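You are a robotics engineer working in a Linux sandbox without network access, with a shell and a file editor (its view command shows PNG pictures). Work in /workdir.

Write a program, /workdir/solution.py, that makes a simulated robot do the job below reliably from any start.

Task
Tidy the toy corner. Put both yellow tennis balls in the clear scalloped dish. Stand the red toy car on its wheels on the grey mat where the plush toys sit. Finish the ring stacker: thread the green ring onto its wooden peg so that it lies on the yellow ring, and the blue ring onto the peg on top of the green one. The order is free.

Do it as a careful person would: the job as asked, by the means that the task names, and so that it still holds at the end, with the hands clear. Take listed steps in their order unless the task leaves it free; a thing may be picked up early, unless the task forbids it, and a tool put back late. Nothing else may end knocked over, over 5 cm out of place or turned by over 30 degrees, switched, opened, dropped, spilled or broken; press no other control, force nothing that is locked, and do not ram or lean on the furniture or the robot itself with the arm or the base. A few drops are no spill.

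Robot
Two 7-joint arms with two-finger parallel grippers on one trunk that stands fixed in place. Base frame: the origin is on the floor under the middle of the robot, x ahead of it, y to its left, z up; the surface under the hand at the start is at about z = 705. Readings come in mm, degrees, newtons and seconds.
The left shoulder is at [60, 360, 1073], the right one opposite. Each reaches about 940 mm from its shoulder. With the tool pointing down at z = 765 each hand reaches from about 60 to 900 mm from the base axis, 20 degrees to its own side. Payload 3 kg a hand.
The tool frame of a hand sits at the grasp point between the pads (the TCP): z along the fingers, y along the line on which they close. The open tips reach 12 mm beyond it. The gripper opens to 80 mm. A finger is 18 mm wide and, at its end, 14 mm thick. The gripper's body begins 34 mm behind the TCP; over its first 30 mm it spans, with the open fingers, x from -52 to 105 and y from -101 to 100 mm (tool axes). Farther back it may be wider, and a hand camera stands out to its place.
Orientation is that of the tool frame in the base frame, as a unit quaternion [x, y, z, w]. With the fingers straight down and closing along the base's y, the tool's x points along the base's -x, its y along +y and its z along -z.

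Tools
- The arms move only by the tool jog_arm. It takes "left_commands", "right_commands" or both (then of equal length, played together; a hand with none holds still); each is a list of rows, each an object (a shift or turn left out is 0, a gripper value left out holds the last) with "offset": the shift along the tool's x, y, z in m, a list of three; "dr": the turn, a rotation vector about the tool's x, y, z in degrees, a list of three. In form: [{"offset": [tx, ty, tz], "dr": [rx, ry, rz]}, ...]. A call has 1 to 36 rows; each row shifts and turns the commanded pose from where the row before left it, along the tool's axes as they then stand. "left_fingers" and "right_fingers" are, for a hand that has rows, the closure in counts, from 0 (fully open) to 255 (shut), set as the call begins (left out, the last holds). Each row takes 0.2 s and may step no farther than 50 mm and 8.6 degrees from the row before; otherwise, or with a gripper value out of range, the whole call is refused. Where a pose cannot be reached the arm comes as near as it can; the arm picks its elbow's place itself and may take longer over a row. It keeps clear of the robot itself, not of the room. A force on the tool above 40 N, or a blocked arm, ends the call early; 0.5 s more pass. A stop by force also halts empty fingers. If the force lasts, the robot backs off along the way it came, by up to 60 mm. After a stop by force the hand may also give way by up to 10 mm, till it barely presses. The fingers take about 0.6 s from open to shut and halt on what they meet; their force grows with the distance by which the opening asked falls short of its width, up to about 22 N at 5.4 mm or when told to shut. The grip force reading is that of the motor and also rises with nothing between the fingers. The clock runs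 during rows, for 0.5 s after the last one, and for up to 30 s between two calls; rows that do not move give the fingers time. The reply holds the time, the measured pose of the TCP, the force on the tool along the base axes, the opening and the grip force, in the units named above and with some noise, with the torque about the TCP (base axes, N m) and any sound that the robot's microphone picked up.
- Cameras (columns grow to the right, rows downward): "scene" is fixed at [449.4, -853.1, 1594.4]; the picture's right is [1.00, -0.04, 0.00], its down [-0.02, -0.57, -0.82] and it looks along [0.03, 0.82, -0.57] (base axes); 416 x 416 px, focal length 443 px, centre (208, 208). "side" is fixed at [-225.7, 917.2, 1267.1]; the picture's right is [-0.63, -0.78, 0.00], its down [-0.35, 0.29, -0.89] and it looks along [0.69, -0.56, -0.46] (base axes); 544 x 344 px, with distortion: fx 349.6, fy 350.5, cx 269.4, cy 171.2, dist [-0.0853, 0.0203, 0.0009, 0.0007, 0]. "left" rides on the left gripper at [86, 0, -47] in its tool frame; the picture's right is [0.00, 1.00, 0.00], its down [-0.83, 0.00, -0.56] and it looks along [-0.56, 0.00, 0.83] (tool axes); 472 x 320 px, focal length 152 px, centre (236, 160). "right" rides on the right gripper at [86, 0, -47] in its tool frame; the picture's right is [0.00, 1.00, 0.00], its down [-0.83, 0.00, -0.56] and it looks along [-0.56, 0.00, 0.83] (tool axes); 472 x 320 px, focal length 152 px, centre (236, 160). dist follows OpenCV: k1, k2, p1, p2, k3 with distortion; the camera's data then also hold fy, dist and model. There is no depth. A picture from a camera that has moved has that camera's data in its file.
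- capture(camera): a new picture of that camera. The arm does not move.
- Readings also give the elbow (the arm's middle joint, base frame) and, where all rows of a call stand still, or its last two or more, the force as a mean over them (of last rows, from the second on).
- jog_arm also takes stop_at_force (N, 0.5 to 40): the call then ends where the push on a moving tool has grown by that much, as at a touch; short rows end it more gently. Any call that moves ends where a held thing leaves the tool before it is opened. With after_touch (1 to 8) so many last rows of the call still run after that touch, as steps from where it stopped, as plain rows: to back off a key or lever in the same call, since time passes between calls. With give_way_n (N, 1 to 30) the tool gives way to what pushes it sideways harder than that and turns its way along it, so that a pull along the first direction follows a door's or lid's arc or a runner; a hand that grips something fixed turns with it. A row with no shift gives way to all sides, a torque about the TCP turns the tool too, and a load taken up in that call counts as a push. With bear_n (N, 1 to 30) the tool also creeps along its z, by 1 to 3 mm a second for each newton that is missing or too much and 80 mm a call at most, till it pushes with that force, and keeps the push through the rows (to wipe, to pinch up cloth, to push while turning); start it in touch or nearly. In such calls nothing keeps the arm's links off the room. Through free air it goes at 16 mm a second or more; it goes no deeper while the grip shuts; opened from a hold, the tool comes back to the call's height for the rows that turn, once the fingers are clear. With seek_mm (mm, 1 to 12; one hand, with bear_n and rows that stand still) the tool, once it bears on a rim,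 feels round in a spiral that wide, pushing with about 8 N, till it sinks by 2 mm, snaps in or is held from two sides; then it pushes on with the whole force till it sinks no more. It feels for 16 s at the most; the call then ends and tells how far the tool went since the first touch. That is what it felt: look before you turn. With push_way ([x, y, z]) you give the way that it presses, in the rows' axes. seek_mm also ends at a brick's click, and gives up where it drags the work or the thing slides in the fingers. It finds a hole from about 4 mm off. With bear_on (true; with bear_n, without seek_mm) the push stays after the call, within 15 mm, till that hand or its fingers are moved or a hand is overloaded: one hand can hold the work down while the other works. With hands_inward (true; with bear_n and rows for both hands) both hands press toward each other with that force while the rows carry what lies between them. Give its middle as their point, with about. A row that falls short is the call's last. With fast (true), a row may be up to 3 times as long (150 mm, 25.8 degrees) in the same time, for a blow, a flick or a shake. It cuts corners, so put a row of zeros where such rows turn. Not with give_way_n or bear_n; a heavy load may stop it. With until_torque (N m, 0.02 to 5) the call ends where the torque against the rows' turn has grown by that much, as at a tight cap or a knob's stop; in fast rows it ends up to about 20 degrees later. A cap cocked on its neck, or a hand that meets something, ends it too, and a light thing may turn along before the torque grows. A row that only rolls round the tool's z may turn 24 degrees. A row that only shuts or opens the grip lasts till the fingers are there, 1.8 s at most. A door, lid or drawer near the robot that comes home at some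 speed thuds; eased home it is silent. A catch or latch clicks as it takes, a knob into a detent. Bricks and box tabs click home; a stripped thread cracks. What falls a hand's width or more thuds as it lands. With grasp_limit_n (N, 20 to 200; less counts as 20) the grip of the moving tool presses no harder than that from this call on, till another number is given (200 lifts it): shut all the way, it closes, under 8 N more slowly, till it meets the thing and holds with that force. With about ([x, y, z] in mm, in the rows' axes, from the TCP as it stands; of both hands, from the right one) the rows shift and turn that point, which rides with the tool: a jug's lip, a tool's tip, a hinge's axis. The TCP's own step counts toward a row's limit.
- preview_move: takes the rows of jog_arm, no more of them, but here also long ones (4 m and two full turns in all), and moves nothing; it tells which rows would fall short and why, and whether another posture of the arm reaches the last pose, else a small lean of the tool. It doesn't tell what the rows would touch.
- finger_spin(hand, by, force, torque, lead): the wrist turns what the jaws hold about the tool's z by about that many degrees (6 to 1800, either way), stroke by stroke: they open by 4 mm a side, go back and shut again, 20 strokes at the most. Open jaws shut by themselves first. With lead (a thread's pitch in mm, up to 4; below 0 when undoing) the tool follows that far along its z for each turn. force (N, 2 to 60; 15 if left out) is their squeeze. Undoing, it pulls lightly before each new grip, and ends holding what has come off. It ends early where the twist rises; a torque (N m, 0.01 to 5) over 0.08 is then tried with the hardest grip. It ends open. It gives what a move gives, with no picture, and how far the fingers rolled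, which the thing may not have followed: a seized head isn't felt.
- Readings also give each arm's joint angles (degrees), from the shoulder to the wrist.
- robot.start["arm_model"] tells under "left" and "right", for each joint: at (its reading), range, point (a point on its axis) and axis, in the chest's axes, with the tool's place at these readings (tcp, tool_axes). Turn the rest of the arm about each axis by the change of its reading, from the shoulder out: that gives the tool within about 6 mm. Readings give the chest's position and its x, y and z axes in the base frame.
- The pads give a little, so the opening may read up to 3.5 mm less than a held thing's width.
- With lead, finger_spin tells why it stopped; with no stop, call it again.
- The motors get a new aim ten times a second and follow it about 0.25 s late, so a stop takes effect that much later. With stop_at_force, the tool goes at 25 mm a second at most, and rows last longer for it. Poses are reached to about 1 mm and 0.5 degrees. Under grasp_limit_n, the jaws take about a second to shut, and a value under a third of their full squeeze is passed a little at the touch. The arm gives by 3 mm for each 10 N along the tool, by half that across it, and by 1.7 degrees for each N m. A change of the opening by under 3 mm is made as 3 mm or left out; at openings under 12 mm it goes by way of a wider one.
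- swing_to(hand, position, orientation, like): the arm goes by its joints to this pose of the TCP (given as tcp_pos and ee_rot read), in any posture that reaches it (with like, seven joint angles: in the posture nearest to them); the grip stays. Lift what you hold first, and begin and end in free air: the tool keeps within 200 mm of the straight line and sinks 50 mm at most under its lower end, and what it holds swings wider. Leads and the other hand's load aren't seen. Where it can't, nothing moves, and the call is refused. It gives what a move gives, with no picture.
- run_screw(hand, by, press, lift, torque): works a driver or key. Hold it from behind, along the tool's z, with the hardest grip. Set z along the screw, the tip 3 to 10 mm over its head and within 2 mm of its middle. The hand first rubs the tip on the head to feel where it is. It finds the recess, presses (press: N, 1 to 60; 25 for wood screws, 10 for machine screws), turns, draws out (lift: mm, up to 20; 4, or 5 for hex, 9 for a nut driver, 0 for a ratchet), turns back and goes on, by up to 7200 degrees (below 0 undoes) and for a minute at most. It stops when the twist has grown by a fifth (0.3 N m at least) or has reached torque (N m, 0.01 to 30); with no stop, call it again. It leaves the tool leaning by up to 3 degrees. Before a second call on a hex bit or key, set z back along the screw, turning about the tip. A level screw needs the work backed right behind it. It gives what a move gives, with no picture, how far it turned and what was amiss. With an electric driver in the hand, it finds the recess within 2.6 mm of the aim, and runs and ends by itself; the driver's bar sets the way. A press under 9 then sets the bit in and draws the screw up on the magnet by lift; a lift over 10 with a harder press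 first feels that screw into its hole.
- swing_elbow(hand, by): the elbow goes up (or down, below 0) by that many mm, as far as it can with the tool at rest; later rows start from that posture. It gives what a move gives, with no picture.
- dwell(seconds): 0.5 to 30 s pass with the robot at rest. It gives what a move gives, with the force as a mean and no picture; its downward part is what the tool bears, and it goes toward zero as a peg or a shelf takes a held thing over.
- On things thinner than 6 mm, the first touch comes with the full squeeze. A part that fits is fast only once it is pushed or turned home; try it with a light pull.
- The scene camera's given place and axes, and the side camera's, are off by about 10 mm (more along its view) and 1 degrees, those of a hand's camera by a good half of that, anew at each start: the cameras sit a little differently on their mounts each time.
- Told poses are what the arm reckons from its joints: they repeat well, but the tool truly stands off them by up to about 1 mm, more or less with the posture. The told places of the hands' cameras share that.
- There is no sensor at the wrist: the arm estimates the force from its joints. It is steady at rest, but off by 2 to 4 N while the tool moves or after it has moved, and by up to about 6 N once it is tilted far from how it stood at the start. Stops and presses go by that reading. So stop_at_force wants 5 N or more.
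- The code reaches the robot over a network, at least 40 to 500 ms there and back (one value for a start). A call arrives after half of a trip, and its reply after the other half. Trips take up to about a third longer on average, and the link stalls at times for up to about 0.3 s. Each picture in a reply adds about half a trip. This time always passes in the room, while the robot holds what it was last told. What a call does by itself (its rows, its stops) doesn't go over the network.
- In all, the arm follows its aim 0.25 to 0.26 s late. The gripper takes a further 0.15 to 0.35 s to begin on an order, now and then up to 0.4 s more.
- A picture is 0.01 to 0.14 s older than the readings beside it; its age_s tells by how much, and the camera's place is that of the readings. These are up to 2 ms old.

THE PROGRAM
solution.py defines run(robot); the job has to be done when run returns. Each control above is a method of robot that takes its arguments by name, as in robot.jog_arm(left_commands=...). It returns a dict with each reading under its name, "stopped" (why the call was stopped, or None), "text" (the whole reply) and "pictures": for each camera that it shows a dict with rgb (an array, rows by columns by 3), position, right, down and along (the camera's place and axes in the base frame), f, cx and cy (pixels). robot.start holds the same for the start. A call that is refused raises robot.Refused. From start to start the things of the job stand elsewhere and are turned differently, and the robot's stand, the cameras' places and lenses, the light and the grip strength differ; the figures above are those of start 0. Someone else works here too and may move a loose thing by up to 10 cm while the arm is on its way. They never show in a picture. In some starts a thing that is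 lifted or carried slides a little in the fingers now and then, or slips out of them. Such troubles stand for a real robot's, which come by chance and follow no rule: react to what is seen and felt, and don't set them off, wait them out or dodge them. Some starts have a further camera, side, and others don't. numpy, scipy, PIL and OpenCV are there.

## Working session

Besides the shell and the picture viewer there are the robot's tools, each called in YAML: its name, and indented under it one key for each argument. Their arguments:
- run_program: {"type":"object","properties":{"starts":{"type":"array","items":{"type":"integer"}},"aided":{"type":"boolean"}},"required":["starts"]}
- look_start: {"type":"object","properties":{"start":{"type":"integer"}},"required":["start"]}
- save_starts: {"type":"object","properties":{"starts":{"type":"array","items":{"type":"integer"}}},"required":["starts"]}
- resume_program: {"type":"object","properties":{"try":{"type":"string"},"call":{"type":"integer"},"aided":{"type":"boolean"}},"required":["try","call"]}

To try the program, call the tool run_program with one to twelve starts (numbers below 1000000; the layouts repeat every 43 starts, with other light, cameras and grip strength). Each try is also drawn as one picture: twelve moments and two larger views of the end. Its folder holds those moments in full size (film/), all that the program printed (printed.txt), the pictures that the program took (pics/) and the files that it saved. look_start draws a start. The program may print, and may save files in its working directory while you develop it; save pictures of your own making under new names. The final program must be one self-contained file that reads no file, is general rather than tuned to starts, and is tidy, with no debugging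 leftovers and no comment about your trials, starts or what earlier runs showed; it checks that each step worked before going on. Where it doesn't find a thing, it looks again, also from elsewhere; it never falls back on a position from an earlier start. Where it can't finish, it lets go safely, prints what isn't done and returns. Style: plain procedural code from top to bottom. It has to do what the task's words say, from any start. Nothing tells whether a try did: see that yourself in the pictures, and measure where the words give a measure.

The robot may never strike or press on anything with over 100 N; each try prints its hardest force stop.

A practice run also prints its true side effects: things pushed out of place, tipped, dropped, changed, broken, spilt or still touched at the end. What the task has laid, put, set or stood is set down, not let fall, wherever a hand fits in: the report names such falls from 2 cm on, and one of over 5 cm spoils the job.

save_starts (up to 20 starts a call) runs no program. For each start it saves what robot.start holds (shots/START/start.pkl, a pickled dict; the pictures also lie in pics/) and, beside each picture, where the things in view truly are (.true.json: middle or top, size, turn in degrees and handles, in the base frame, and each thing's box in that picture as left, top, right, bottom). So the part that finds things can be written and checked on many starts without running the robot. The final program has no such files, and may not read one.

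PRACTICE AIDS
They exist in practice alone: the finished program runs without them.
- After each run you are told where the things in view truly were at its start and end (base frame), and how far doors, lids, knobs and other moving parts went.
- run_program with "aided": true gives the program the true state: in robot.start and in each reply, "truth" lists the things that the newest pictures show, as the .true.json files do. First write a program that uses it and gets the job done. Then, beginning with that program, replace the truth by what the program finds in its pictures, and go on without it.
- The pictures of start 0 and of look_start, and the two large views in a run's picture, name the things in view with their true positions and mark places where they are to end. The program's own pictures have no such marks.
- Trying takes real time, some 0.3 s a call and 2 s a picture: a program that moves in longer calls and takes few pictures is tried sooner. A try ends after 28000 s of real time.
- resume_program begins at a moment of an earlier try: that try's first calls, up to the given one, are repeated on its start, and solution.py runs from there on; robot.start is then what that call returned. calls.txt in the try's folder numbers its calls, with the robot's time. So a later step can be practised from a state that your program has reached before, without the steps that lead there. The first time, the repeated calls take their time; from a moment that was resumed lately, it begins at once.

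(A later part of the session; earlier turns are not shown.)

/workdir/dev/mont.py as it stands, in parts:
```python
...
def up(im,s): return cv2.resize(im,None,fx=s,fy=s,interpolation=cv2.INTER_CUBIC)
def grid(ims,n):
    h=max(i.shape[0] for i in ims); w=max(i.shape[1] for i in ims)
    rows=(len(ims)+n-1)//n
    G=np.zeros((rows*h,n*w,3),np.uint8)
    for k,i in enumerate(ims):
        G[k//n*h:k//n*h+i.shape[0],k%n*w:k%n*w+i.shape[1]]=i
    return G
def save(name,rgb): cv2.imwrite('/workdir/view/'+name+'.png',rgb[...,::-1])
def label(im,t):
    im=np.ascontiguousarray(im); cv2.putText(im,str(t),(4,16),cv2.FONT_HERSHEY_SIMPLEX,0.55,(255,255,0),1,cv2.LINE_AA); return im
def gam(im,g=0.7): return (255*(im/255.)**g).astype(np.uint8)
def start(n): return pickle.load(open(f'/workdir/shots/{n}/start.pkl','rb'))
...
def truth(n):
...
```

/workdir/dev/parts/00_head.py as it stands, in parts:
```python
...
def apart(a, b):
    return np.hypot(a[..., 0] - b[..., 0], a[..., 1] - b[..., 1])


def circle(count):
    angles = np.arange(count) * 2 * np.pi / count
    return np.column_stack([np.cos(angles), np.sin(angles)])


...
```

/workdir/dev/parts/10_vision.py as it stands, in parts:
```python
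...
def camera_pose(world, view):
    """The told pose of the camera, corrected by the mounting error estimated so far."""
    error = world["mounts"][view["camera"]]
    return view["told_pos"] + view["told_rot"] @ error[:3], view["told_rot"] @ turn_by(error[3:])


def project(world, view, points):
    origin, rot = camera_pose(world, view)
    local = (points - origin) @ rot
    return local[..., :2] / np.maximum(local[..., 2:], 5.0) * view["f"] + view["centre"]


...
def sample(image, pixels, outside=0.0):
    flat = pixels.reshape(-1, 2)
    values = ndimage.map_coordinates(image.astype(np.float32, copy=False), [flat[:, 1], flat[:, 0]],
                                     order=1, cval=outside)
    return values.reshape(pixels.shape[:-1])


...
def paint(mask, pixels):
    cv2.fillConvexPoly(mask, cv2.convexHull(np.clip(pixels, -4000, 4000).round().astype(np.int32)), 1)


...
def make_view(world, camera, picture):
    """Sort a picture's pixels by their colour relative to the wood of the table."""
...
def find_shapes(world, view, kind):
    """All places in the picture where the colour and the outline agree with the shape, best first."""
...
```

```bash
cd /workdir; cat dev/parts/10_vision.py; cat dev/parts/15_tmp.py; cat dev/lib.py; cat dev/mont.py
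```

```text
# ---------------------------------------------------------------- pictures

def camera_pose(world, view):
    """The told pose of the camera, corrected by the mounting error estimated so far."""
    error = world["mounts"][view["camera"]]
    return view["told_pos"] + view["told_rot"] @ error[:3], view["told_rot"] @ turn_by(error[3:])


def project(world, view, points):
    origin, rot = camera_pose(world, view)
    local = (points - origin) @ rot
    return local[..., :2] / np.maximum(local[..., 2:], 5.0) * view["f"] + view["centre"]


def back_project(world, view, pixels, height):
    origin, rot = camera_pose(world, view)
    rays = np.concatenate([(pixels - view["centre"]) / view["f"], np.ones_like(pixels[..., :1])], -1) @ rot.T
    return origin + rays * (origin[2] - height) / np.maximum(-rays[..., 2:], 1e-3)


def sample(image, pixels, outside=0.0):
    flat = pixels.reshape(-1, 2)
    values = ndimage.map_coordinates(image.astype(np.float32, copy=False), [flat[:, 1], flat[:, 0]],
                                     order=1, cval=outside)
    return values.reshape(pixels.shape[:-1])


def on_table(world, points, margin=0.0):
    """Whether the points lie over the table or the mat; before the mat is found, roughly in reach."""
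    x, y = points[..., 0], points[..., 1]
    if world["corner"] is None:
        return (x > 300) & (x < 1050) & (np.abs(y) < 700)
    x, y = x - world["corner"][0], y - world["corner"][1]
    left = np.where(x > 0, TABLE_LEFT + 60, TABLE_LEFT)
    return (x > TABLE_FRONT + margin) & (x < BACK_WALL - margin) & (y < left - margin) & (points[..., 1] > -1100)


def paint(mask, pixels):
    cv2.fillConvexPoly(mask, cv2.convexHull(np.clip(pixels, -4000, 4000).round().astype(np.int32)), 1)


def hand_mask(world, view, side):
    """The pixels that the camera's own fingers and palm cover."""
    pos, rot = hand_pose(world, side)
    half = world["reading"][side + "_width"] / 2
    mask = np.zeros(view["rgb"].shape[:2], np.uint8)
    parts = [grid((-24, 24), (-105, 105), (-31, -70)).reshape(-1, 3)]
    for sign in (-1, 1):
        tip = grid((-11, 11), (sign * (half - 1.5), sign * (half + 17)), (14, -9)).reshape(-1, 3)
        root = grid((-13, 13), (sign * (half - 1.5), sign * (half + 30)), (-25, -40)).reshape(-1, 3)
        parts.append(np.vstack([tip, root]))
    for part in parts:
        paint(mask, project(world, view, pos + part @ rot.T))
    return mask > 0


def make_view(world, camera, picture):
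    """Sort a picture's pixels by their colour relative to the wood of the table."""
    rgb = np.asarray(picture["rgb"], np.float32)
    f, centre = float(picture["f"]), np.array([picture["cx"], picture["cy"]]) - 0.5
    if picture.get("dist") is not None:
        lens = np.array([[f, 0, centre[0]], [0, picture.get("fy", f), centre[1]], [0, 0, 1]])
        pinhole = np.array([[f, 0, centre[0]], [0, f, centre[1]], [0, 0, 1]])
        rgb = cv2.undistort(rgb, lens, np.array(picture["dist"], float), None, pinhole)
    axes = np.column_stack([picture["right"], picture["down"], picture["along"]])
    view = {"camera": camera, "rgb": rgb, "f": f, "centre": centre,
            "told_pos": np.array(picture["position"], float), "told_rot": Rotation.from_matrix(axes).as_matrix()}
    view["hidden"] = hand_mask(world, view, camera) if camera in HANDS else np.zeros(rgb.shape[:2], bool)
    view["pixels"] = grid(np.arange(rgb.shape[0]), np.arange(rgb.shape[1]))[..., ::-1]
    log = np.log(cv2.GaussianBlur(rgb, (0, 0), 0.7) + 4)
    red, blue = log[..., 0] - log[..., 1], log[..., 2] - log[..., 1]
    wood = on_table(world, back_project(world, view, view["pixels"], TABLE)) & ~view["hidden"]
    wood &= (red > -0.08) & (red < 0.32) & (blue > -0.8) & (blue < -0.24)
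    if camera not in world["wood"] or wood.sum() > world["wood"][camera][0]:
        tint = (np.median(red[wood]), np.median(blue[wood])) if wood.sum() > 500 else (0.12, -0.46)
        world["wood"][camera] = (wood.sum(), *tint)
    _, wood_red, wood_blue = world["wood"][camera]
    red, blue = red - wood_red, blue - wood_blue
    r, g, b = np.moveaxis(rgb / np.exp([wood_red, 0, wood_blue]).astype(np.float32), -1, 0)
    scarlet = (red > 0.5) & (blue > -0.5)
    view.update(red=red, blue=blue, light=log[..., 1])
    view["masks"] = {"ball": (blue < -0.6) & (red < -0.06) & (red > -0.42),
                     "green": (red < -0.4) & (blue < 0.08) & (blue > -0.95),
                     "blue": (red < -0.3) & (blue > 0.55),
                     "car": scarlet,
                     "stacker": scarlet | ((blue < -0.42) & (red > -0.06))}
    view["yellow"] = (blue < -0.42) & (red > -0.06) & (red < 0.7)
    view["strength"] = {"ball": g - b, "green": g - r, "blue": b - r, "car": r - g, "stacker": r - b}
    return view


# ---------------------------------------------------------------- finding things

def rest_height(world, kind, points):
    """The height of a thing's middle where it lies on the table or in the dish."""
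    height = np.full(np.shape(points)[:-1], TABLE + MIDDLE_HEIGHT[kind])
    dish = world["things"].get("dish")
    if dish is not None and kind not in ("dish", "stacker"):
        height = height + DISH_FLOOR * (apart(points, dish["pos"]) < DISH_RIM - 15)
    return height


def match_scores(world, view, kind, places, rot):
    """For each place: the share of the shape's picture that has its colour, less the share around it."""
    points = np.vstack(SHAPES[kind][0])
    points = points[::max(1, len(points) // 110) | 1] @ rot.T
    pixels = project(world, view, places[:, None] + points)
    rim = np.take_along_axis(pixels, (pixels @ circle(20).T).argmax(1)[..., None], 1)
    rim = np.concatenate([rim, (rim + np.roll(rim, 1, 1)) / 2], 1)
    middle = (rim.max(1, keepdims=True) + rim.min(1, keepdims=True)) / 2
    shares = []
    for scales in ((0.55, 0.7, 0.85), (1.2, 1.35)):
        probes = np.concatenate([middle + scale * (rim - middle) for scale in scales], 1)
        seen = 1 - sample(view["hidden"], probes, 1.0)
        shares.append((sample(view["masks"][kind], probes) * seen).sum(1) / np.maximum(seen.sum(1), 0.55 * seen.shape[1]))
    return shares[0] - 0.7 * shares[1]


def outline(world, view, kind, pos, rot):
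    """Points of the shape's outline as the camera should see it, with their pixels and outward normals."""
    coloured, plain = SHAPES[kind]
    hulls = []
    for part in coloured + plain:
        points = pos + part @ rot.T
        pixels = project(world, view, points)
        order = cv2.convexHull(pixels.astype(np.float32), returnPoints=False)[:, 0]
        points, pixels = points[order], pixels[order]
        edges = np.roll(pixels, -1, 0) - pixels
        lengths = np.linalg.norm(edges, axis=1) + 1e-9
        normals = np.column_stack([edges[:, 1], -edges[:, 0]]) / lengths[:, None]
        normals *= np.sign(np.sum(normals * (pixels - pixels.mean(0))))
        hulls.append((points, pixels, lengths, normals))
    found = []
    for index, (points, pixels, lengths, normals) in enumerate(hulls[:len(coloured)]):
        ends = np.cumsum(lengths)
        along = np.linspace(0, ends[-1], int(np.clip(ends[-1] / 1.5, 30, 120)), endpoint=False)
        edge = np.searchsorted(ends, along, side="right")
        share = (1 - (ends[edge] - along) / lengths[edge])[:, None]
        after = (edge + 1) % len(points)
        spots = pixels[edge] + share * (pixels[after] - pixels[edge])
        free = np.ones(len(spots), bool)
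        for other, (_, corners, _, sides) in enumerate(hulls):
            if other != index:
                free &= ((spots + 1.5 * normals[edge]) @ sides.T - np.sum(corners * sides, 1)).max(1) > 0.5
        found.append(np.hstack([points[edge] + share * (points[after] - points[edge]), spots, normals[edge]])[free])
    found = np.vstack(found)
    return found[:, :3], found[:, 3:5], found[:, 5:]


def edge_offsets(view, kind, pixels, normals, reach):
    """How far along each normal the colour's edge lies, whether there is one, and whether it can be seen."""
    steps = np.arange(-reach - 1.5, reach + 1.6, 0.5)
    profile = sample(view["strength"][kind], pixels[:, None] + steps[:, None] * normals[:, None])
    fall = -ndimage.gaussian_filter1d(profile, 1.4, axis=1, order=1, mode="nearest")
    peak = (fall * np.exp(-0.5 * (steps / (1.5 * reach)) ** 2))[:, 3:-3].argmax(1) + 3
    before, at, after = (fall[np.arange(len(fall)), peak + k] for k in (-1, 0, 1))
    offsets = steps[peak] + 0.5 * np.clip((before - after) / np.minimum(2 * (before - 2 * at + after), -1e-6), -1, 1)
    inner, outer = (pixels + (offsets + k)[:, None] * normals for k in (-2.0, 3.0))
    seen = (sample(view["hidden"], pixels - 2 * normals, 1.0) < 0.5) & (sample(view["hidden"], pixels + 3 * normals, 1.0) < 0.5)
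    mask = view["masks"][kind]
    return offsets, seen & (at > 0.5) & (sample(mask, inner) > 0.5) & (sample(mask, outer) < 0.5), seen


def fit_outline(world, view, kind, pos, rot, slack=(60.0, 60.0, 5.0), axes=()):
    """Shift the shape, and turn it about the given axes, till its outline lies on the picture's edges."""
    origin, camera = camera_pose(world, view)
    first, turned, blur = pos, np.zeros(len(axes)), 0.0
    prior = np.diag(1 / np.square([*slack, *[0.35] * len(axes), 0.25]))
    for reach in (7.0, 5.0, 4.0, 3.0, 2.0, 2.0):
        points, pixels, normals = outline(world, view, kind, pos, rot)
        if len(points) < 12:
            return None
        offsets, good, seen = edge_offsets(view, kind, pixels, normals, reach)
        if good.sum() < 12:
            return None
        local = (points - origin) @ camera
        slope = np.column_stack([normals, -np.sum(normals * local[:, :2], 1) / local[:, 2]])
        slope = view["f"] / local[:, 2:] * slope @ camera.T
        jacobian = np.column_stack([slope, *[np.sum(slope * np.cross(axis, points - pos), 1) for axis in axes],
                                    np.ones(len(points))])
        miss, step = offsets - blur, np.zeros(len(prior))
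        for _ in range(4):
            weights = good / (1 + ((miss - jacobian @ step) / (0.3 * reach)) ** 2) * 40 / max(good.sum(), 40)
            normal = jacobian.T @ (weights[:, None] * jacobian) + prior
            step = np.linalg.solve(normal, jacobian.T @ (weights * miss) - prior @ np.r_[pos - first, turned, blur])
        pos, turned, blur = pos + step[:3], turned + step[3:-1], blur + step[-1]
        for axis, angle in zip(axes, step[3:-1]):
            rot = turn_by(angle * axis) @ rot
    distance = np.linalg.norm(pos - origin)
    close = good & (np.abs(miss - jacobian @ step) < 0.7 + 0.8 * view["f"] / distance)
    normal[:3, :3] += np.eye(3) / 60.0 ** 2 - prior[:3, :3]
    return {"pos": pos, "rot": rot, "spread": np.linalg.inv(normal)[:3, :3], "distance": distance,
            "quality": close.sum() / max(seen.sum(), 0.55 * len(seen))}


def resting_turns(kind):
    """The ways in which a thing may stand on the table."""
    return turn_z(np.arange(0.0, 360.0, 20.0)) if kind == "car" else np.eye(3)[None]


def find_shapes(world, view, kind):
    """All places in the picture where the colour and the outline agree with the shape, best first."""
    mask = view["yellow"] if kind == "stacker" else view["masks"][kind]
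    mask = ndimage.binary_opening(mask & ~view["hidden"])
    height = TABLE + MIDDLE_HEIGHT[kind]
    places = back_project(world, view, view["pixels"][mask], height + 18 * (kind == "stacker"))
    cell = 12.0 if kind == "car" else 8.0
    places = np.unique(np.round(places[on_table(world, places, -30)] / cell), axis=0) * cell
    places = places[::1 + len(places) // 900]
    places[:, 2] = rest_height(world, kind, places)
    if kind in RING_SEAT and "stacker" in world["things"]:
        seats = grid((-4, 0, 4), (-4, 0, 4), list(RING_SEAT.values())).reshape(-1, 3)
        places = np.vstack([places, seats + world["things"]["stacker"]["pos"] * (1, 1, 0)])
    if not len(places):
        return []
    turns = resting_turns(kind)
    scores = np.array([match_scores(world, view, kind, places, rot) for rot in turns])
    fits = []
    for _ in range(4):
        best = scores.max(0).argmax()
        if scores[:, best].max() < 0.45:
            break
        around = np.linalg.norm(places - places[best], axis=1) < 45
        tries = []
        for turn in np.argsort(-scores[:, around].max(1))[:6]:
            place = places[around][scores[turn, around].argmax()]
            fit = fit_outline(world, view, kind, place, turns[turn], axes=[UP] if kind == "car" else [])
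            if fit is not None:
                fit["match"] = match_scores(world, view, kind, fit["pos"][None], fit["rot"])[0]
                fit["rest"] = place[2] if place[2] > height + 20 else float(rest_height(world, kind, fit["pos"]))
                tries.append(fit)
        fit = max(tries, key=lambda fit: fit["quality"] + fit["match"], default=None)
        if fit is not None and all(np.linalg.norm(fit["pos"] - other["pos"]) > 40 for other in fits):
            fits.append(fit)
        scores[:, around] = 0
    return sorted(fits, key=lambda fit: -fit["quality"] - fit["match"])


def find_dish(world, view):
    """The glass shows as fine bright lines: look for a ring of them, then fit a circle to its rim."""
    bright = np.log(cv2.GaussianBlur(view["rgb"] @ np.float32([0.2, 0.35, 0.45]), (0, 0), 0.6) + 4)
    lines = np.minimum(cv2.morphologyEx(bright, cv2.MORPH_TOPHAT, np.ones((5, 5), np.uint8)), 0.16)
    plain = (np.abs(view["red"]) < 0.25) & (view["blue"] > -0.25) & (view["blue"] < 0.6) & ~view["hidden"]
    plain = ndimage.binary_erosion(plain, iterations=3)
    height, cell = TABLE + DISH_HEIGHT, 3.0
    plane = grid(np.arange(150, 1250, cell), np.arange(-900, 1000, cell), [height])[:, :, 0]
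    pixels = project(world, view, plane)
    seen = (sample(plain, pixels) * on_table(world, plane, -60)).astype(np.float32)
    flat = sample(lines, pixels) * seen
    radius = np.linalg.norm(grid(np.arange(-47, 48), np.arange(-47, 48)), axis=-1) * cell
    means = []
    for low, high in ((DISH_RIM - 22, DISH_RIM + 4), (DISH_RIM + 8, DISH_RIM + 30)):
        kernel = ((radius > low) & (radius < high)).astype(np.float32)
        means.append(cv2.filter2D(flat, -1, kernel) / np.maximum(cv2.filter2D(seen, -1, kernel), 0.5 * kernel.sum()))
    score = (means[0] - means[1]) * on_table(world, plane, 60)
    pos = plane[np.unravel_index(score.argmax(), score.shape)]
    rays = np.column_stack([circle(120), np.zeros(120)])
    radii = np.arange(DISH_RIM - 16, DISH_RIM + 16.1, 1.0)
    for _ in range(4):
        pixels = project(world, view, pos + rays[:, None] * radii[:, None])
        profile = ndimage.uniform_filter(sample(lines, pixels), (3, 2), mode=("wrap", "nearest"))
        beyond = sample(lines, project(world, view, pos + rays[:, None] * (radii[:, None] + 9)))
        profile -= ndimage.uniform_filter(beyond, (3, 5), mode=("wrap", "nearest"))
        seen = sample(plain, pixels).mean(1) > 0.8
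        good = seen & (profile.max(1) > 0.03)
        if good.sum() < 30:
            return []
        miss, step = radii[profile.argmax(1)] - DISH_RIM, np.zeros(2)
        for _ in range(5):
            weights = good / (1 + ((miss - rays[:, :2] @ step) / 3) ** 2)
            step = np.linalg.solve(rays[:, :2].T @ (weights[:, None] * rays[:, :2]), rays[:, :2].T @ (weights * miss))
        pos = pos + np.r_[step, 0]
    close = good & (np.abs(miss - rays[:, :2] @ step) < 5)
    return [{"pos": pos, "rot": np.eye(3), "spread": np.diag([9.0, 9.0, 400.0]), "rest": height,
             "distance": np.linalg.norm(pos - camera_pose(world, view)[0]),
             "quality": close.sum() / max(seen.sum(), 75), "match": score.max() / 0.03}]


def find_mat(world, view):
    """The free corner of the mat, where two edges between wood and something darker and greyer meet."""
    cell, span = 4.0, 80
    plane = grid(np.arange(350, 1300, cell), np.arange(-500, 1200, cell), [TABLE])[:, :, 0]
    pixels = project(world, view, plane)
    red, blue, light = (cv2.blur(sample(view[key], pixels), (3, 3)) for key in ("red", "blue", "light"))
    seen = cv2.blur(sample(view["hidden"], pixels, 1.0), (3, 3)) < 0.01
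    wood = seen & (np.abs(red) < 0.15) & (np.abs(blue) < 0.2)
    runs = []
    for axis in (0, 1):
        redder, bluer, lighter = (np.roll(layer, -3, axis) - np.roll(layer, 3, axis) for layer in (red, blue, light))
        edge = np.roll(wood, 3, axis) & np.roll(seen, -3, axis) & (np.abs(redder) < 0.12)
        edge &= (bluer > 0.05) & (bluer < 0.3) & (lighter < -0.25) & (lighter > -1.0)
        runs.append(ndimage.uniform_filter1d(edge.astype(np.float32), span, 1 - axis, mode="constant", origin=-span // 2))
    score = cv2.GaussianBlur(np.sqrt(np.maximum(runs[0] * runs[1], 0)), (0, 0), 1.5)
    corner = plane[np.unravel_index(score.argmax(), score.shape)]
    return corner, float(score.max())


def hand_pose(world, side):
    reading = world["reading"]
    return np.array(reading[side + "_tcp_pos"], float), Rotation.from_quat(reading[side + "_ee_rot"]).as_matrix()
import glob
src=''.join(open(f).read() for f in sorted(glob.glob('/workdir/dev/parts/*.py')))
exec(compile(src,'solution','exec'))
import sys, cv2, numpy as np, pickle
def up(im,s): return cv2.resize(im,None,fx=s,fy=s,interpolation=cv2.INTER_CUBIC)
def grid(ims,n):
    h=max(i.shape[0] for i in ims); w=max(i.shape[1] for i in ims)
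    rows=(len(ims)+n-1)//n
    G=np.zeros((rows*h,n*w,3),np.uint8)
    for k,i in enumerate(ims):
        G[k//n*h:k//n*h+i.shape[0],k%n*w:k%n*w+i.shape[1]]=i
    return G
def save(name,rgb): cv2.imwrite('/workdir/view/'+name+'.png',rgb[...,::-1])
def label(im,t):
    im=np.ascontiguousarray(im); cv2.putText(im,str(t),(4,16),cv2.FONT_HERSHEY_SIMPLEX,0.55,(255,255,0),1,cv2.LINE_AA); return im
def gam(im,g=0.7): return (255*(im/255.)**g).astype(np.uint8)
def start(n): return pickle.load(open(f'/workdir/shots/{n}/start.pkl','rb'))
import json,glob
def truth(n):
    T={}
    for f in sorted(glob.glob(f'/workdir/shots/{n}/pics/000_*.true.json')):
        for t in json.load(open(f))['things']:
            L=T.setdefault(t['name'],[])
            key=t.get('centre',t.get('top'))
            if not any(u.get('centre',u.get('top'))==key for u in L): L.append(t)
    return T
```

```bash
cd /workdir; cat dev/kin.py; cat dev/probe2_body.py; cat dev/t_start.py
```

```text
import numpy as np
from scipy.spatial.transform import Rotation as Rot

def make_arm(start, side):
    m = start["arm_model"][side]
    chest = np.array(start["chest position"], float)
    return dict(at=np.array(m["at"], float), lo=np.array(m["range"], float)[:, 0], hi=np.array(m["range"], float)[:, 1],
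                point=np.array(m["point"], float) + chest,
                axis=np.array(m["axis"], float) / np.linalg.norm(m["axis"], axis=1)[:, None],
                tcp=np.array(m["tcp"], float) + chest, rot=Rot.from_matrix(np.array(m["tool_axes"], float).T).as_matrix())

def forward(arm, q):
    q = np.atleast_2d(q); n = len(q)
    R = np.tile(np.eye(3), (n, 1, 1)); t = np.zeros((n, 3))
    pts = np.empty((n, 7, 3)); axs = np.empty((n, 7, 3))
    for j in range(7):
        a, p = arm["axis"][j], arm["point"][j]
        pts[:, j] = R @ p + t; axs[:, j] = R @ a
        K = np.array([[0, -a[2], a[1]], [a[2], 0, -a[0]], [-a[1], a[0], 0]])
        d = np.radians(q[:, j] - arm["at"][j])[:, None, None]
        R = R @ (np.eye(3) + np.sin(d) * K + (1 - np.cos(d)) * (K @ K))
        t = pts[:, j] - R @ p
    return R @ arm["tcp"] + t, R @ arm["rot"], pts, axs

def ik(arm, P, R, q0, iters=60, rest=None, margin=3):
    q = np.array(np.broadcast_to(q0, (len(P), 7)), float)
    for it in range(iters):
        p, r, pts, axs = forward(arm, q)
        e = np.hstack([(P - p) / 300, Rot.from_matrix(R @ r.transpose(0, 2, 1)).as_rotvec()])
        J = np.concatenate([np.cross(axs, p[:, None] - pts) / 300, axs], 2).transpose(0, 2, 1)
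        lam = 0.05 * np.sum(e * e, 1) + 1e-5
        Jp = J.transpose(0, 2, 1) @ np.linalg.inv(J @ J.transpose(0, 2, 1) + lam[:, None, None] * np.eye(6))
        dq = (Jp @ e[:, :, None])[:, :, 0]
        if rest is not None and it < iters - 12:
            g = np.radians(rest - q) * np.array([0.1, 0, 0.3, 0, 0.1, 0, 0])
            dq += g - (Jp @ (J @ g[:, :, None]))[:, :, 0]
        dq *= np.minimum(1, 0.4 / (np.abs(dq).max(1, keepdims=True) + 1e-9))
        q = np.clip(q + np.degrees(dq), arm["lo"] + margin, arm["hi"] - margin)
    p, r, _, _ = forward(arm, q)
    return q, np.linalg.norm(P - p, axis=1), np.degrees(Rot.from_matrix(R @ r.transpose(0, 2, 1)).magnitude())

def tool_rot(az, tilt):
    """tool x (camera side) points to azimuth az; the fingers lean by tilt toward it."""
    a, t = np.radians(az), np.radians(tilt)
    h = np.array([np.cos(a), np.sin(a), 0]); u = np.array([0, 0, 1.0])
    z = h * np.sin(t) - u * np.cos(t); x = h * np.cos(t) + u * np.sin(t)
    return np.column_stack([x, np.cross(z, x), z])

def best_ik(arm, p, R, side):
    sg = -1 if side == "left" else 1
    d = p - arm["point"][0]; a = sg * np.degrees(np.arctan2(d[1], d[0]))
    seeds = np.array([[a, 30, 0, 100, 0, 50, s] for s in (-180, -120, -60, 0, 60, 110)], float)
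    q, ep, er = ik(arm, np.tile(p, (6, 1)), np.tile(R, (6, 1, 1)), seeds, rest=seeds)
    k = np.argmin(ep + er * 5 + 0.001 * np.abs(q[:, [2, 4]]).sum(1))
    return q[k], ep[k], er[k]

import pickle
def run(robot):
    st = robot.start
    arms = {s: make_arm(st, s) for s in ("left", "right")}
    shots = []; last = dict(st)
    def things(name, r=None):
        return [t for t in (r or st)["truth"] if t["name"] == name]
    def note(tag, side, r):
        last.update(r)
        print(tag, side, "t", r["t"], "p", r[side + "_tcp_pos"], "q", np.round(r[side + "_joint angles"]).astype(int).tolist(), "F", r[side + "_force"], "w", r[side + "_width"], r[side + "_finger_force"], "stop", (r["stopped"] or "")[:70],
              [(k, r[k]) for k in r if not (k.startswith(("left_", "right_", "chest", "stopped")) or k in ("t", "text", "truth", "pictures", "stopped") or "allow a turn" in k)])
    def pose(side):
        return np.array(last[side + "_tcp_pos"]), Rot.from_quat(last[side + "_ee_rot"]).as_matrix()
    def swing(side, p, R):
        p = np.array(p, float)
        q, ep, er = best_ik(arms[side], p, R, side)
        try:
            r = robot.swing_to(hand=side, position=p.tolist(), orientation=Rot.from_matrix(R).as_quat().tolist(), like=q.tolist())
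        except robot.Refused as e:
            print("refused", side, p, q.round(), ep, e); return None
        print("   plan", p.round(1), q.round(), round(ep, 2)); note("swing", side, r)
    def line(side, p, R, step=15, **kw):
        p0, R0 = pose(side); p = np.array(p, float)
        w = Rot.from_matrix(R0.T @ R).as_rotvec()
        n = int(min(36, max(1, np.ceil(np.linalg.norm(p - p0) / step), np.ceil(np.degrees(np.linalg.norm(w)) / 5))))
        rows = [{"offset": (((R0 @ Rot.from_rotvec(w * i / n).as_matrix()).T @ (p - p0)) / n / 1000).tolist(), "dr": np.degrees(w / n).tolist()} for i in range(n)]
        r = robot.jog_arm(**{side + "_commands": rows}, **kw)
        note("line", side, r); p1, R1 = pose(side)
        print("     err", (p1 - p).round(1), np.degrees(Rot.from_matrix(R1.T @ R).magnitude()).round(2))
    def grip(side, c):
        note("grip", side, robot.jog_arm(**{side + "_commands": [{}], side + "_fingers": c}))
    def snap(cam):
        r = robot.capture(camera=cam)
        shots.append((cam, r["pictures"][cam], dict(last, pictures=None), r["truth"]))
        pickle.dump(shots, open("shots.pkl", "wb"))
        return r
    up = np.array([0, 0, 1.0])
    if things("toy car")[0]["centre"][0] > 940:
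        car = things("toy car")[0]; c = np.array(car["centre"]); y = np.radians(car["yaw"])
        u = np.array([np.cos(y), np.sin(y), 0]); v = np.array([np.sin(y), -np.cos(y), 0])
        g = c + 36 * u - 35 * v; g[2] = 723
        az = car["yaw"] - 90; R = tool_rot(az, 46)
        swing("left", g - 60 * v + 200 * up, R); snap("left")
        line("left", g - 40 * v + 40 * up, R); snap("left")
        grip("left", 80)
        line("left", g - 20 * v, R); snap("left")
        line("left", g, R, 5, stop_at_force=6); snap("left")
        grip("left", 255); snap("left")
        line("left", g - 50 * v + up, R, 6); r = snap("left"); print(things("toy car", r))
        R2 = tool_rot(az + 35, 46)
        line("left", g - 130 * v + up, R2, 6); r = snap("left"); print(things("toy car", r))
        grip("left", 60)
        p, _ = pose("left")
        line("left", p - 50 * R2[:, 2], R2); r = snap("left"); car = things("toy car", r)[0]; print(car)
        c = np.array(car["centre"]); y = np.radians(car["yaw"])
        u = np.array([np.cos(y), np.sin(y), 0]); v = np.array([np.sin(y), -np.cos(y), 0])
        line("left", c - 120 * v + 20 * up, tool_rot(car["yaw"] - 90, 60)); snap("left")
        line("left", c - 150 * v + 30 * up, tool_rot(car["yaw"] - 90, 70)); snap("left")
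        line("left", c - 100 * v + 120 * up, tool_rot(car["yaw"] - 90, 40)); snap("left"); grip("left", 0)
        R = tool_rot(car["yaw"] + 180, 35); g = c + 12 * up
        swing("left", g + 100 * up, R); snap("left")
        line("left", g, R, 5, stop_at_force=6); snap("left"); grip("left", 255); snap("left")
        line("left", g + 40 * up, R); r = snap("left"); print(things("toy car", r))
        R = tool_rot(0, 35); g = np.array([790, 490, g[2]])
        line("left", g + 40 * up, R); r = snap("left"); print(things("toy car", r))
        line("left", g - 5 * up, R, 4, stop_at_force=5); grip("left", 0)
        line("left", g + 100 * up, R); snap("left")
    else:
        swing("right", [350, -400, 1000], tool_rot(180, 0))
        for name, top in (("green stacking ring", 775), ("blue stacking ring", 793)):
          for attempt in range(4):
            r = robot.capture(camera="scene")
            peg = np.array(things("ring stacker", r)[0]["centre"])
            c = np.array((things(name, r) or things(name))[0]["centre"]); az = 150 if name[0] == "g" else 200
            R = tool_rot(az, 42); h = np.array([R[0, 0], R[1, 0], 0]); h /= np.linalg.norm(h)
            g = c + 7 * up - 1 * h
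            grip("left", 0)
            swing("left", g + 200 * up, R)
            line("left", g + 40 * up, R); r = snap("left"); c = np.array(things(name, r)[0]["centre"]); g = c + 7 * up - 1 * h
            line("left", g + 30 * up, R)
            line("left", g, R, 4, stop_at_force=6)
            grip("left", 255)
            line("left", g + 160 * up, R, 8); r = snap("left"); print(things(name, r))
            if last["left_width"] < 50: continue
            R = tool_rot(-70, 42); h = np.array([R[0, 0], R[1, 0], 0]); h /= np.linalg.norm(h)
            g = np.array([peg[0], peg[1], top + 16]) - h
            pre = np.array([g[0], g[1], 848 + 16 + 12])
            line("left", pre, R, 10); r = snap("left"); print(things(name, r), things("ring stacker", r))
            if last["left_width"] < 50: continue
            line("left", pre - 30 * up, R, 4, stop_at_force=6); snap("left")
            line("left", g - 5 * up, R, 4, stop_at_force=6); r = snap("left"); print(things(name, r)); snap("scene")
            grip("left", 0); p, _ = pose("left")
            line("left", p - 25 * h + 10 * up, R); snap("left")
            line("left", p - 25 * h + 110 * up, R); r = snap("left"); print(things(name, r))
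            break
from lib import *
from mont import start,truth,pickle
import time,sys
NM={'ball':'tennis ball','green':'green stacking ring','blue':'blue stacking ring','car':'toy car','stacker':'ring stacker','dish':'clear scalloped dish'}
rec={}; t0=time.time()
for n in range(20):
    s=start(n); T=truth(n); corner=np.array(T['grey top'][0]['top'])-[203,224,0]
    w=dict(mounts={c:np.zeros(6) for c in s['pictures']},corner=None,wood={},things={},reading=s)
    line=[]
    for c,p in s['pictures'].items():
        w['corner']=None; v=make_view(w,c,p); m,sc=find_mat(w,v); line.append('%s %s %.2f'%(c,(m-corner)[:2].astype(int),sc))
        w['corner']=corner
        for k in NM:
            for f in (find_dish(w,v) if k=='dish' else find_shapes(w,v,k)):
                t=min(T[NM[k]],key=lambda t:apart(f['pos'],np.array(t['centre']))); e=apart(f['pos'],np.array(t['centre']))
                ye=abs(wrap(heading_of(f['rot'][:,0])-t['yaw'])) if k=='car' else 0
                rec.setdefault((k,c in HANDS,bool(e<(40 if c in HANDS else 90))),[]).append((f['quality'],f['match'],e,ye,f['distance'],n))
    print(n,line)
print(time.time()-t0)
for k in sorted(rec):
    a=np.array(rec[k]); print(k,len(a),*[np.percentile(a[:,i],[5,25,50,75,100]).round(2 if i<2 else 0) for i in range(4)])
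    if not k[2]: print('      worst',a[np.argsort(-a[:,0]-a[:,1])[:3]].round(2).tolist())
```

View /workdir/start0/pics/000_scene.png

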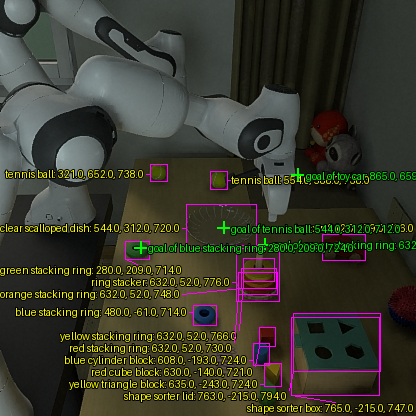

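```bash
cd /workdir; ls runs runs/004_start0; cat runs/004_start0/printed.txt | cut -c1-220 | head -40; python3 -c "
import sys; sys.path.insert(0,'dev')
from mont import *
s=start(0)
print([k for k in s])
print(s['arm_model']['left'])
T=truth(0)
for k,v in T.items(): print(k,[{a:b for a,b in t.items() if a not in ('name','box')} for t in v][:2])
"
```

```text
runs:
002_start0
003_start0
003_start8
004_start0

runs/004_start0:
calls.txt
film
film.png
pics
printed.txt
shots.pkl
solution.py
   plan [ 350. -400. 1000.] [ -8. -43.  -0. 168.   0.  55.  -8.] 0.0
swing right t 3.2 p [349.7, -399.8, 999.7] q [-8, -44, 0, 168, 0, 55, -8] F [-0.2, 1.1, 1.5] w 80.0 0.2 stop  []
grip left t 4.1 p [394.1, 543.8, 997.8] q [-29, -23, 1, 155, 0, 49, -29] F [0.8, 0.7, 0.9] w 80.0 0.1 stop  []
   plan [280.9 208.5 921. ] [ 33.  -6.  -0. 150.   2.  78.   2.] 0.0
swing left t 6.6 p [281.2, 208.3, 920.9] q [30, -6, 3, 150, 2, 78, 2] F [1.2, 2.5, 3.1] w 80.0 0.2 stop  []
line left t 9.4 p [280.1, 209.3, 760.9] q [32, 21, 1, 148, 2, 52, 1] F [1.4, 2.8, 3.3] w 80.0 0.1 stop  []
     err [-0.8  0.8 -0.1] 0.23
line left t 10.3 p [280.4, 208.4, 751.2] q [32, 23, 1, 148, 2, 51, 1] F [0.8, 1.2, 3.6] w 80.0 0.0 stop  []
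     err [-0.5 -0.1  0.2] 0.23
line left t 12.5 p [281.4, 207.2, 720.8] q [32, 29, 1, 146, 2, 47, 1] F [0.2, 1.4, 4.4] w 80.0 0.1 stop  []
     err [ 0.5 -1.3 -0.2] 0.32
grip left t 14.2 p [281.4, 207.2, 720.7] q [32, 29, 1, 146, 2, 47, 1] F [0.2, 1.4, 4.7] w 71.0 22.2 stop  []
line left t 19.0 p [281.8, 209.4, 880.3] q [31, 0, 2, 151, 2, 71, 1] F [0.6, 1.3, 0.1] w 71.0 22.1 stop  []
     err [ 0.9  0.9 -0.7] 0.53
[{'name': 'green stacking ring', 'centre': [280.0, 210.0, 874.0], 'size': [72.0, 72.0, 18.0], 'yaw': -1.0, 'tilt': 1, 'foot_top_z': [864.0, 883.0]}]
line left t 26.9 p [632.6, 53.7, 878.2] q [29, 27, -2, 116, 84, 28, 62] F [0.6, 2.3, 0.9] w 71.0 21.8 stop  []
     err [0.9 0.8 2.2] 0.52
[{'name': 'green stacking ring', 'centre': [633.0, 51.0, 872.0], 'size': [72.0, 72.0, 18.0], 'yaw': 139.0, 'tilt': 1, 'foot_top_z': [862.0, 881.0]}] [{'name': 'ring stacker', 'centre': [632.0, 52.0, 776.0], 'size': [120.
line left t 29.4 p [632.0, 53.1, 845.8] q [28, 32, -1, 114, 88, 28, 58] F [2.4, 1.4, 1.3] w 71.0 21.5 stop  []
     err [ 0.3  0.2 -0.2] 0.1
line left t 33.2 p [632.1, 53.0, 790.8] q [26, 39, 0, 110, 94, 27, 50] F [1.6, 2.0, 1.7] w 71.0 21.8 stop stopped in row 15 (left hand): the force on the tool changed by as muc []
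     err [0.4 0.1 4.8] 0.1
[{'name': 'green stacking ring', 'centre': [633.0, 51.0, 784.0], 'size': [72.0, 72.0, 18.0], 'yaw': 139.0, 'tilt': 0, 'foot_top_z': [775.0, 793.0]}]
grip left t 34.4 p [632.0, 52.9, 790.8] q [26, 39, 0, 110, 94, 27, 50] F [1.5, 1.9, 1.7] w 80.0 0.1 stop  []
line left t 35.4 p [623.0, 76.7, 801.5] q [25, 35, 0, 114, 93, 29, 50] F [2.9, 0.1, -1.2] w 80.0 0.0 stop  []
     err [-0.4  0.3  0.7] 0.64
line left t 37.5 p [623.2, 76.4, 900.0] q [26, 22, -2, 120, 81, 29, 64] F [1.0, 0.6, -0.6] w 80.0 0.2 stop  []
     err [-0.2  0.  -0.8] 0.19
[{'name': 'green stacking ring', 'centre': [633.0, 51.0, 784.0], 'size': [72.0, 72.0, 18.0], 'yaw': 138.0, 'tilt': 0, 'foot_top_z': [775.0, 793.0]}]
grip left t 38.7 p [623.5, 76.4, 900.0] q [26, 22, -2, 120, 82, 29, 63] F [1.0, 0.6, -0.6] w 80.0 0.1 stop  []
   plan [480.9 -60.7 921. ] [33. 32.  2. 96. 33. 80. 41.] 0.0
swing left t 40.6 p [480.2, -60.7, 920.6] q [31, 32, 4, 97, 32, 79, 42] F [0.6, 2.0, 2.0] w 80.0 0.0 stop  []
line left t 43.4 p [480.8, -61.1, 761.5] q [33, 49, 4, 93, 34, 68, 34] F [0.2, 2.7, 1.5] w 80.0 0.0 stop  []
     err [-0.1 -0.4  0.5] 0.14
line left t 44.4 p [481.0, -60.2, 750.9] q [33, 51, 4, 92, 33, 68, 34] F [1.4, 1.5, 3.0] w 80.0 0.0 stop  []
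     err [ 0.1  0.5 -0.1] 0.39
line left t 46.5 p [480.8, -61.0, 720.8] q [33, 55, 4, 90, 34, 66, 33] F [1.1, 3.6, 4.3] w 80.0 0.1 stop  []
     err [-0.1 -0.3 -0.2] 0.11
grip left t 48.3 p [480.8, -61.1, 720.8] q [33, 54, 4, 90, 34, 66, 33] F [1.2, 3.6, 4.4] w 58.5 22.1 stop  []
line left t 53.0 p [481.9, -60.7, 881.3] q [31, 36, 4, 96, 32, 76, 40] F [1.4, 2.9, 1.4] w 58.5 21.7 stop  []
['stopped', 'text', 't', 'left_tcp_pos', 'left_ee_rot', 'left_force', 'left_moment', 'left_width', 'left_finger_force', 'left_joint angles', 'left_elbow', 'right_tcp_pos', 'right_ee_rot', 'right_force', 'right_moment', 'right_width', 'right_finger_force', 'right_joint angles', 'right_elbow', 'chest position', 'chest axes', 'pictures', 'arm_model']
{'at': [-29.42, -23.37, 0.63, 154.61, 0.33, 48.77, -29.05], 'range': [[-164.0, 164.0], [-99.0, 99.0], [-164.0, 164.0], [6.0, 174.0], [-164.0, 164.0], [-33.0, 179.0], [-209.0, 119.0]], 'point': [[60.0, 360.0, 0.0], [60.0, 360.0, 0.0], [-49.2, 298.4, 290.1], [17.2, 334.8, 322.8], [317.4, 501.1, 131.7], [317.4, 501.1, 131.7], [394.3, 543.9, 24.7]], 'axis': [[0.0, 0.0, -1.0], [-0.4912, 0.871, 0.0], [0.3455, 0.1948, -0.918], [-0.4825, 0.8759, 0.0043], [-0.6572, -0.3653, 0.6593], [-0.4858, 0.8741, 0.0], [0.0002, 0.0001, 1.0]], 'slides': [False, False, False, False, False, False, False], 'tcp': [394.3, 543.8, -75.3], 'tool_axes': [[-1.0, -0.0003, 0.0002], [-0.0003, 1.0, -0.0001], [-0.0002, -0.0001, -1.0]]}
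tennis ball [{'centre': [554.0, 588.0, 738.0], 'size': [66.0, 66.0, 66.0], 'yaw': -4.0, 'tilt': 0, 'foot_top_z': [705.0, 771.0]}, {'centre': [321.0, 652.0, 738.0], 'size': [66.0, 66.0, 66.0], 'yaw': 166.0, 'tilt': 0, 'foot_top_z': [705.0, 771.0]}]
clear scalloped dish [{'centre': [544.0, 312.0, 720.0], 'size': [226.0, 226.0, 30.0], 'yaw': 68.0, 'tilt': 0, 'foot_top_z': [705.0, 735.0]}]
toy car [{'centre': [912.0, 179.0, 736.0], 'size': [125.0, 62.0, 62.0], 'yaw': -19.0, 'tilt': 0, 'foot_top_z': [705.0, 767.0]}]
grey top [{'top': [865.0, 659.0, 705.0], 'size': [420.0, 390.0], 'yaw': -90.0}]
green stacking ring [{'centre': [280.0, 209.0, 714.0], 'size': [72.0, 72.0, 18.0], 'yaw': -1.0, 'tilt': 0, 'foot_top_z': [705.0, 723.0]}]
ring stacker [{'centre': [632.0, 52.0, 776.0], 'size': [120.0, 120.0, 143.0], 'yaw': -170.0, 'tilt': 0, 'foot_top_z': [705.0, 848.0]}]
blue stacking ring [{'centre': [480.0, -61.0, 714.0], 'size': [60.0, 60.0, 18.0], 'yaw': -90.0, 'tilt': 0, 'foot_top_z': [705.0, 723.0]}]
yellow stacking ring [{'centre': [632.0, 52.0, 766.0], 'size': [84.0, 84.0, 18.0], 'yaw': -171.0, 'tilt': 0, 'foot_top_z': [757.0, 775.0]}]
orange stacking ring [{'centre': [632.0, 52.0, 748.0], 'size': [96.0, 96.0, 18.0], 'yaw': -171.0, 'tilt': 0, 'foot_top_z': [739.0, 757.0]}]
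red stacking ring [{'centre': [632.0, 52.0, 730.0], 'size': [108.0, 108.0, 18.0], 'yaw': -170.0, 'tilt': 0, 'foot_top_z': [721.0, 739.0]}]
red cube block [{'centre': [630.0, -140.0, 721.0], 'size': [32.0, 32.0, 32.0], 'yaw': -90.0, 'tilt': 0, 'foot_top_z': [705.0, 737.0]}]
shape sorter lid [{'centre': [763.0, -215.0, 794.0], 'moves': 'turns', 'axis': [0.0, 1.0, 0.0], 'pivot': [842.0, -215.0, 791.0], 'now': -0.0, 'shut_open': [0.0, 115.0]}]
blue cylinder block [{'centre': [608.0, -193.0, 724.0], 'size': [34.0, 34.0, 38.0], 'yaw': -73.0, 'tilt': 0, 'foot_top_z': [705.0, 743.0]}]
shape sorter box [{'centre': [765.0, -215.0, 747.0], 'size': [150.0, 150.0, 85.0], 'yaw': -90.0, 'tilt': 0, 'foot_top_z': [705.0, 790.0]}]
yellow triangle block [{'centre': [635.0, -243.0, 724.0], 'size': [39.0, 34.0, 38.0], 'yaw': -56.0, 'tilt': 0, 'foot_top_z': [705.0, 743.0]}]
```

```bash
cd /workdir/dev; cat > t_car.py <<'EOF'
from lib import *
from mont import start,truth,pickle,save,up,label,gam
import mont
def overlap(world, view, kind, fit):
    coloured, plain = SHAPES[kind]
    shape, blind = np.zeros((2,)+view["hidden"].shape, np.uint8)
    for parts, mask in ((coloured, shape), (plain, blind)):
        for part in parts: paint(mask, project(world, view, fit["pos"] + part @ fit["rot"].T))
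    blobs, _ = ndimage.label(view["masks"][kind] & ~view["hidden"])
    shape = shape > 0
    blob = np.isin(blobs, np.setdiff1d(blobs[shape], 0))
    loose = ndimage.binary_dilation(shape, iterations=2)
    spill = (blob & ~loose).sum() / max(shape.sum(),1)
    body = shape & (blind == 0) & ~view["hidden"]
    fill = (blob & body).sum() / max(body.sum(), 1)
    wh = (blind>0) & ~shape & ~view["hidden"]
    dark = np.median(view["light"][wh]) - np.median(view["light"][blob&shape]) if wh.sum()>2 and (blob&shape).any() else 9
    # near wheels
    o,_=camera_pose(world,view); sgn=np.sign((o-fit["pos"])@fit["rot"][:,1])
    pts=np.array([(x+9*c,sgn*31,16+9*s-31) for x in (-36,36) for c,s in circle(8)])
    px=project(world,view,fit["pos"]+pts@fit["rot"].T)
    st=sample(view["strength"]["car"],px); ref=np.median(view["strength"]["car"][blob&shape]) if (blob&shape).any() else 1
    return spill, fill, dark, np.median(st)/ref
rec={True:[],False:[]}; tiles=[]
def do(w,c,p,car,tag):
    v=make_view(w,c,p)
    for f in find_shapes(w,v,'car'):
        e=apart(f['pos'],np.array(car['centre'])); ok=bool(e<(40 if c in HANDS else 90))
        o=overlap(w,v,'car',f)
        rec[ok].append((f['quality'],f['match'],*o,f['distance'],c in HANDS,tag))
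        if not ok and f['quality']>0.55 and o[0]<0.3:
            x,y=project(w,v,f['pos']).astype(int); im=np.pad(p['rgb'],((40,40),(40,40),(0,0)))[max(0,y):y+80,max(0,x):x+80]
            tiles.append(label(up(gam(im),1.5),'%.2f'%f['quality']))
for n in range(20):
    s=start(n); T=truth(n); corner=np.array(T['grey top'][0]['top'])-[203,224,0]
    w=dict(mounts={c:np.zeros(6) for c in s['pictures']},corner=corner,wood={},things={},reading=s)
    for c,p in s['pictures'].items(): do(w,c,p,T['toy car'][0],n)
np.set_printoptions(suppress=True,linewidth=150)
for k in rec:
    a=np.array(rec[k],float); print(k,len(a)); print(np.percentile(a[:,:7],[0,5,25,50,75,95,100],axis=0).round(2))
a=np.array(rec[False],float); print(a[(a[:,0]>0.55)&(a[:,2]<0.3)].round(2))
if tiles: save('t',mont.grid(tiles,8))
EOF
python3 t_car.py
```

```text
True 53
[[   0.6     0.41    0.      0.69    0.38    0.04  398.41]
 [   0.69    0.56    0.      0.73    0.47    0.05  516.65]
 [   0.85    0.75    0.      0.81    0.59    0.08  758.07]
 [   0.91    0.86    0.      0.88    0.72    0.09 1022.  ]
 [   0.96    0.95    0.      0.92    0.84    0.12 1318.09]
 [   0.99    0.99    0.      0.95    0.98    0.16 1774.18]
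 [   1.      1.      0.09    0.97    1.1     0.59 1855.77]]
False 178
[[   0.2     0.39    0.      0.34   -0.91   -0.1   513.32]
 [   0.27    0.58    0.      0.66   -0.35    0.    650.91]
 [   0.4     0.83    0.16    0.84   -0.03    0.54  821.54]
 [   0.57    0.91    0.33    0.9     0.11    0.89  966.48]
 [   0.64    0.96    1.33    0.94    0.32    0.98 1360.96]
 [   0.75    0.98    2.87    0.98    0.8     1.1  1864.8 ]
 [   0.83    1.      4.7     1.      1.19    1.24 2230.54]]
[[   0.61    0.97    0.19    0.94   -0.12    0.37 1313.41    0.      0.  ]
 [   0.58    0.98    0.29    0.94   -0.03    0.94  628.39    1.      0.  ]
 [   0.58    0.83    0.01    0.88    0.28    0.89 1142.03    1.      0.  ]
 [   0.8     0.96    0.26    0.97    1.19   -0.1  1324.69    0.      0.  ]
 [   0.67    0.92    0.06    0.72   -0.14    0.9  1781.49    0.      0.  ]
 [   0.7     0.99    0.04    0.9    -0.61    0.69  981.13    1.      1.  ]
 [   0.62    0.95    0.1     0.95    0.2     0.54  623.63    0.      1.  ]
 [   0.61    0.98    0.25    0.86   -0.05    1.02  633.87    1.      2.  ]
 [   0.56    0.98    0.25    0.93   -0.06    0.98 1105.52    0.      2.  ]
 [   0.71    0.97    0.23    0.89   -0.      0.94  796.21    1.      3.  ]
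 [   0.58    0.98    0.25    0.96   -0.08    0.9   983.08    0.      3.  ]
 [   0.6     0.73    0.06    0.67    0.43    0.54 1450.83    0.      3.  ]
 [   0.65    0.98    0.26    0.93    0.01    1.01  727.55    1.      4.  ]
 [   0.67    0.97    0.11    0.93   -0.17    0.88  923.78    1.      4.  ]
 [   0.62    0.97    0.15    0.87   -0.09    1.02 1204.68    0.      4.  ]
 [   0.62    0.98    0.18    0.87   -0.02    1.    743.76    1.      5.  ]
 [   0.67    0.98    0.13    0.87   -0.14    0.89 1010.01    1.      5.  ]
 [   0.64    0.91    0.1     0.92   -0.01    0.    851.81    0.      5.  ]
 [   0.67    0.78    0.      0.87    0.43    0.1  1487.39    0.      6.  ]
 [   0.82    0.94    0.26    0.86   -0.23    0.9   875.81    1.      6.  ]
 [   0.62    0.95    0.1     0.84    0.81    0.64 1092.      1.      6.  ]
 [   0.68    0.96    0.19    0.82   -0.03    0.97  711.92    1.      7.  ]
 [   0.62    0.97    0.07    0.89   -0.19    0.8  1070.37    1.      7.  ]
 [   0.56    0.98    0.16    0.94    0.06    0.97 1058.84    0.      7.  ]
 [   0.61    0.78    0.16    0.91    0.2     0.68 1597.92    0.      7.  ]
 [   0.79    0.95    0.19    0.83    0.07    1.03  838.19    1.      8.  ]
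 [   0.69    0.95    0.22    0.83   -0.      0.95 1655.4     0.      8.  ]
 [   0.65    0.57    0.      0.62    0.32    0.48 2181.06    0.      8.  ]
 [   0.72    1.      0.05    0.92    0.11    0.77  692.33    1.      9.  ]
 [   0.79    0.97    0.04    0.98   -0.67    0.22  748.2     1.      9.  ]
 [   0.62    0.98    0.18    0.88   -0.14    0.9  1072.59    1.      9.  ]
 [   0.83    0.99    0.05    0.92   -0.01    1.01 1072.71    1.     10.  ]
 [   0.71    0.98    0.16    0.86    0.06    1.02  934.82    1.     10.  ]
 [   0.7     0.95    0.22    0.86    0.      1.   1747.13    0.     10.  ]
 [   0.57    0.97    0.17    0.9    -0.02    0.96  770.82    1.     11.  ]
 [   0.58    0.98    0.23    0.92    0.12    1.11  712.23    1.     12.  ]
 [   0.69    0.98    0.07    0.88    0.12    0.52  781.47    1.     13.  ]
 [   0.63    0.93    0.26    0.85   -0.18    0.92 1109.81    1.     13.  ]
 [   0.63    0.88    0.11    0.96    0.8     0.05 1723.21    0.     13.  ]
 [   0.61    0.98    0.17    0.83   -0.12    0.92  878.96    1.     14.  ]
 [   0.59    0.96    0.26    0.89    0.08    1.06 1018.33    1.     14.  ]
 [   0.58    0.98    0.12    0.91   -0.01    1.03 1329.92    0.     14.  ]
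 [   0.65    0.72    0.1     0.86    0.05    0.59 1898.63    0.     14.  ]
 [   0.57    0.79    0.01    0.79    0.35    0.52 1440.23    0.     15.  ]
 [   0.69    0.96    0.14    0.85   -0.33    0.86  888.56    1.     15.  ]
 [   0.65    0.94    0.24    0.85    0.12    1.02 1038.32    1.     15.  ]
 [   0.63    0.97    0.18    0.94   -0.27    0.75 1037.33    1.     15.  ]
 [   0.75    0.96    0.15    0.94   -0.11    0.9  1092.82    0.     15.  ]
 [   0.63    0.98    0.23    0.91   -0.11    0.88  783.43    1.     16.  ]
 [   0.69    0.94    0.17    0.86   -0.02    1.01 1673.49    0.     16.  ]
 [   0.55    0.81    0.      0.77    0.82    0.13 2167.67    0.     16.  ]
 [   0.58    0.93    0.05    0.93    0.24    0.46 1432.91    0.     17.  ]
 [   0.73    1.      0.06    0.9    -0.51    0.21  940.92    1.     17.  ]
 [   0.64    0.98    0.21    0.9    -0.04    0.94 1477.24    0.     17.  ]
 [   0.63    0.92    0.26    0.89    0.78    0.07 1864.13    0.     17.  ]
 [   0.69    0.57    0.28    0.84    0.23    0.    952.63    0.     18.  ]
 [   0.68    0.95    0.14    0.81    0.05    0.89  911.39    1.     18.  ]
 [   0.71    0.96    0.08    0.9     0.31    1.11 1106.86    1.     18.  ]
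 [   0.62    0.98    0.19    0.9     0.15    0.96  745.35    1.     19.  ]
 [   0.71    0.92    0.27    0.87   -0.05    0.91 1592.13    0.     19.  ]]
```

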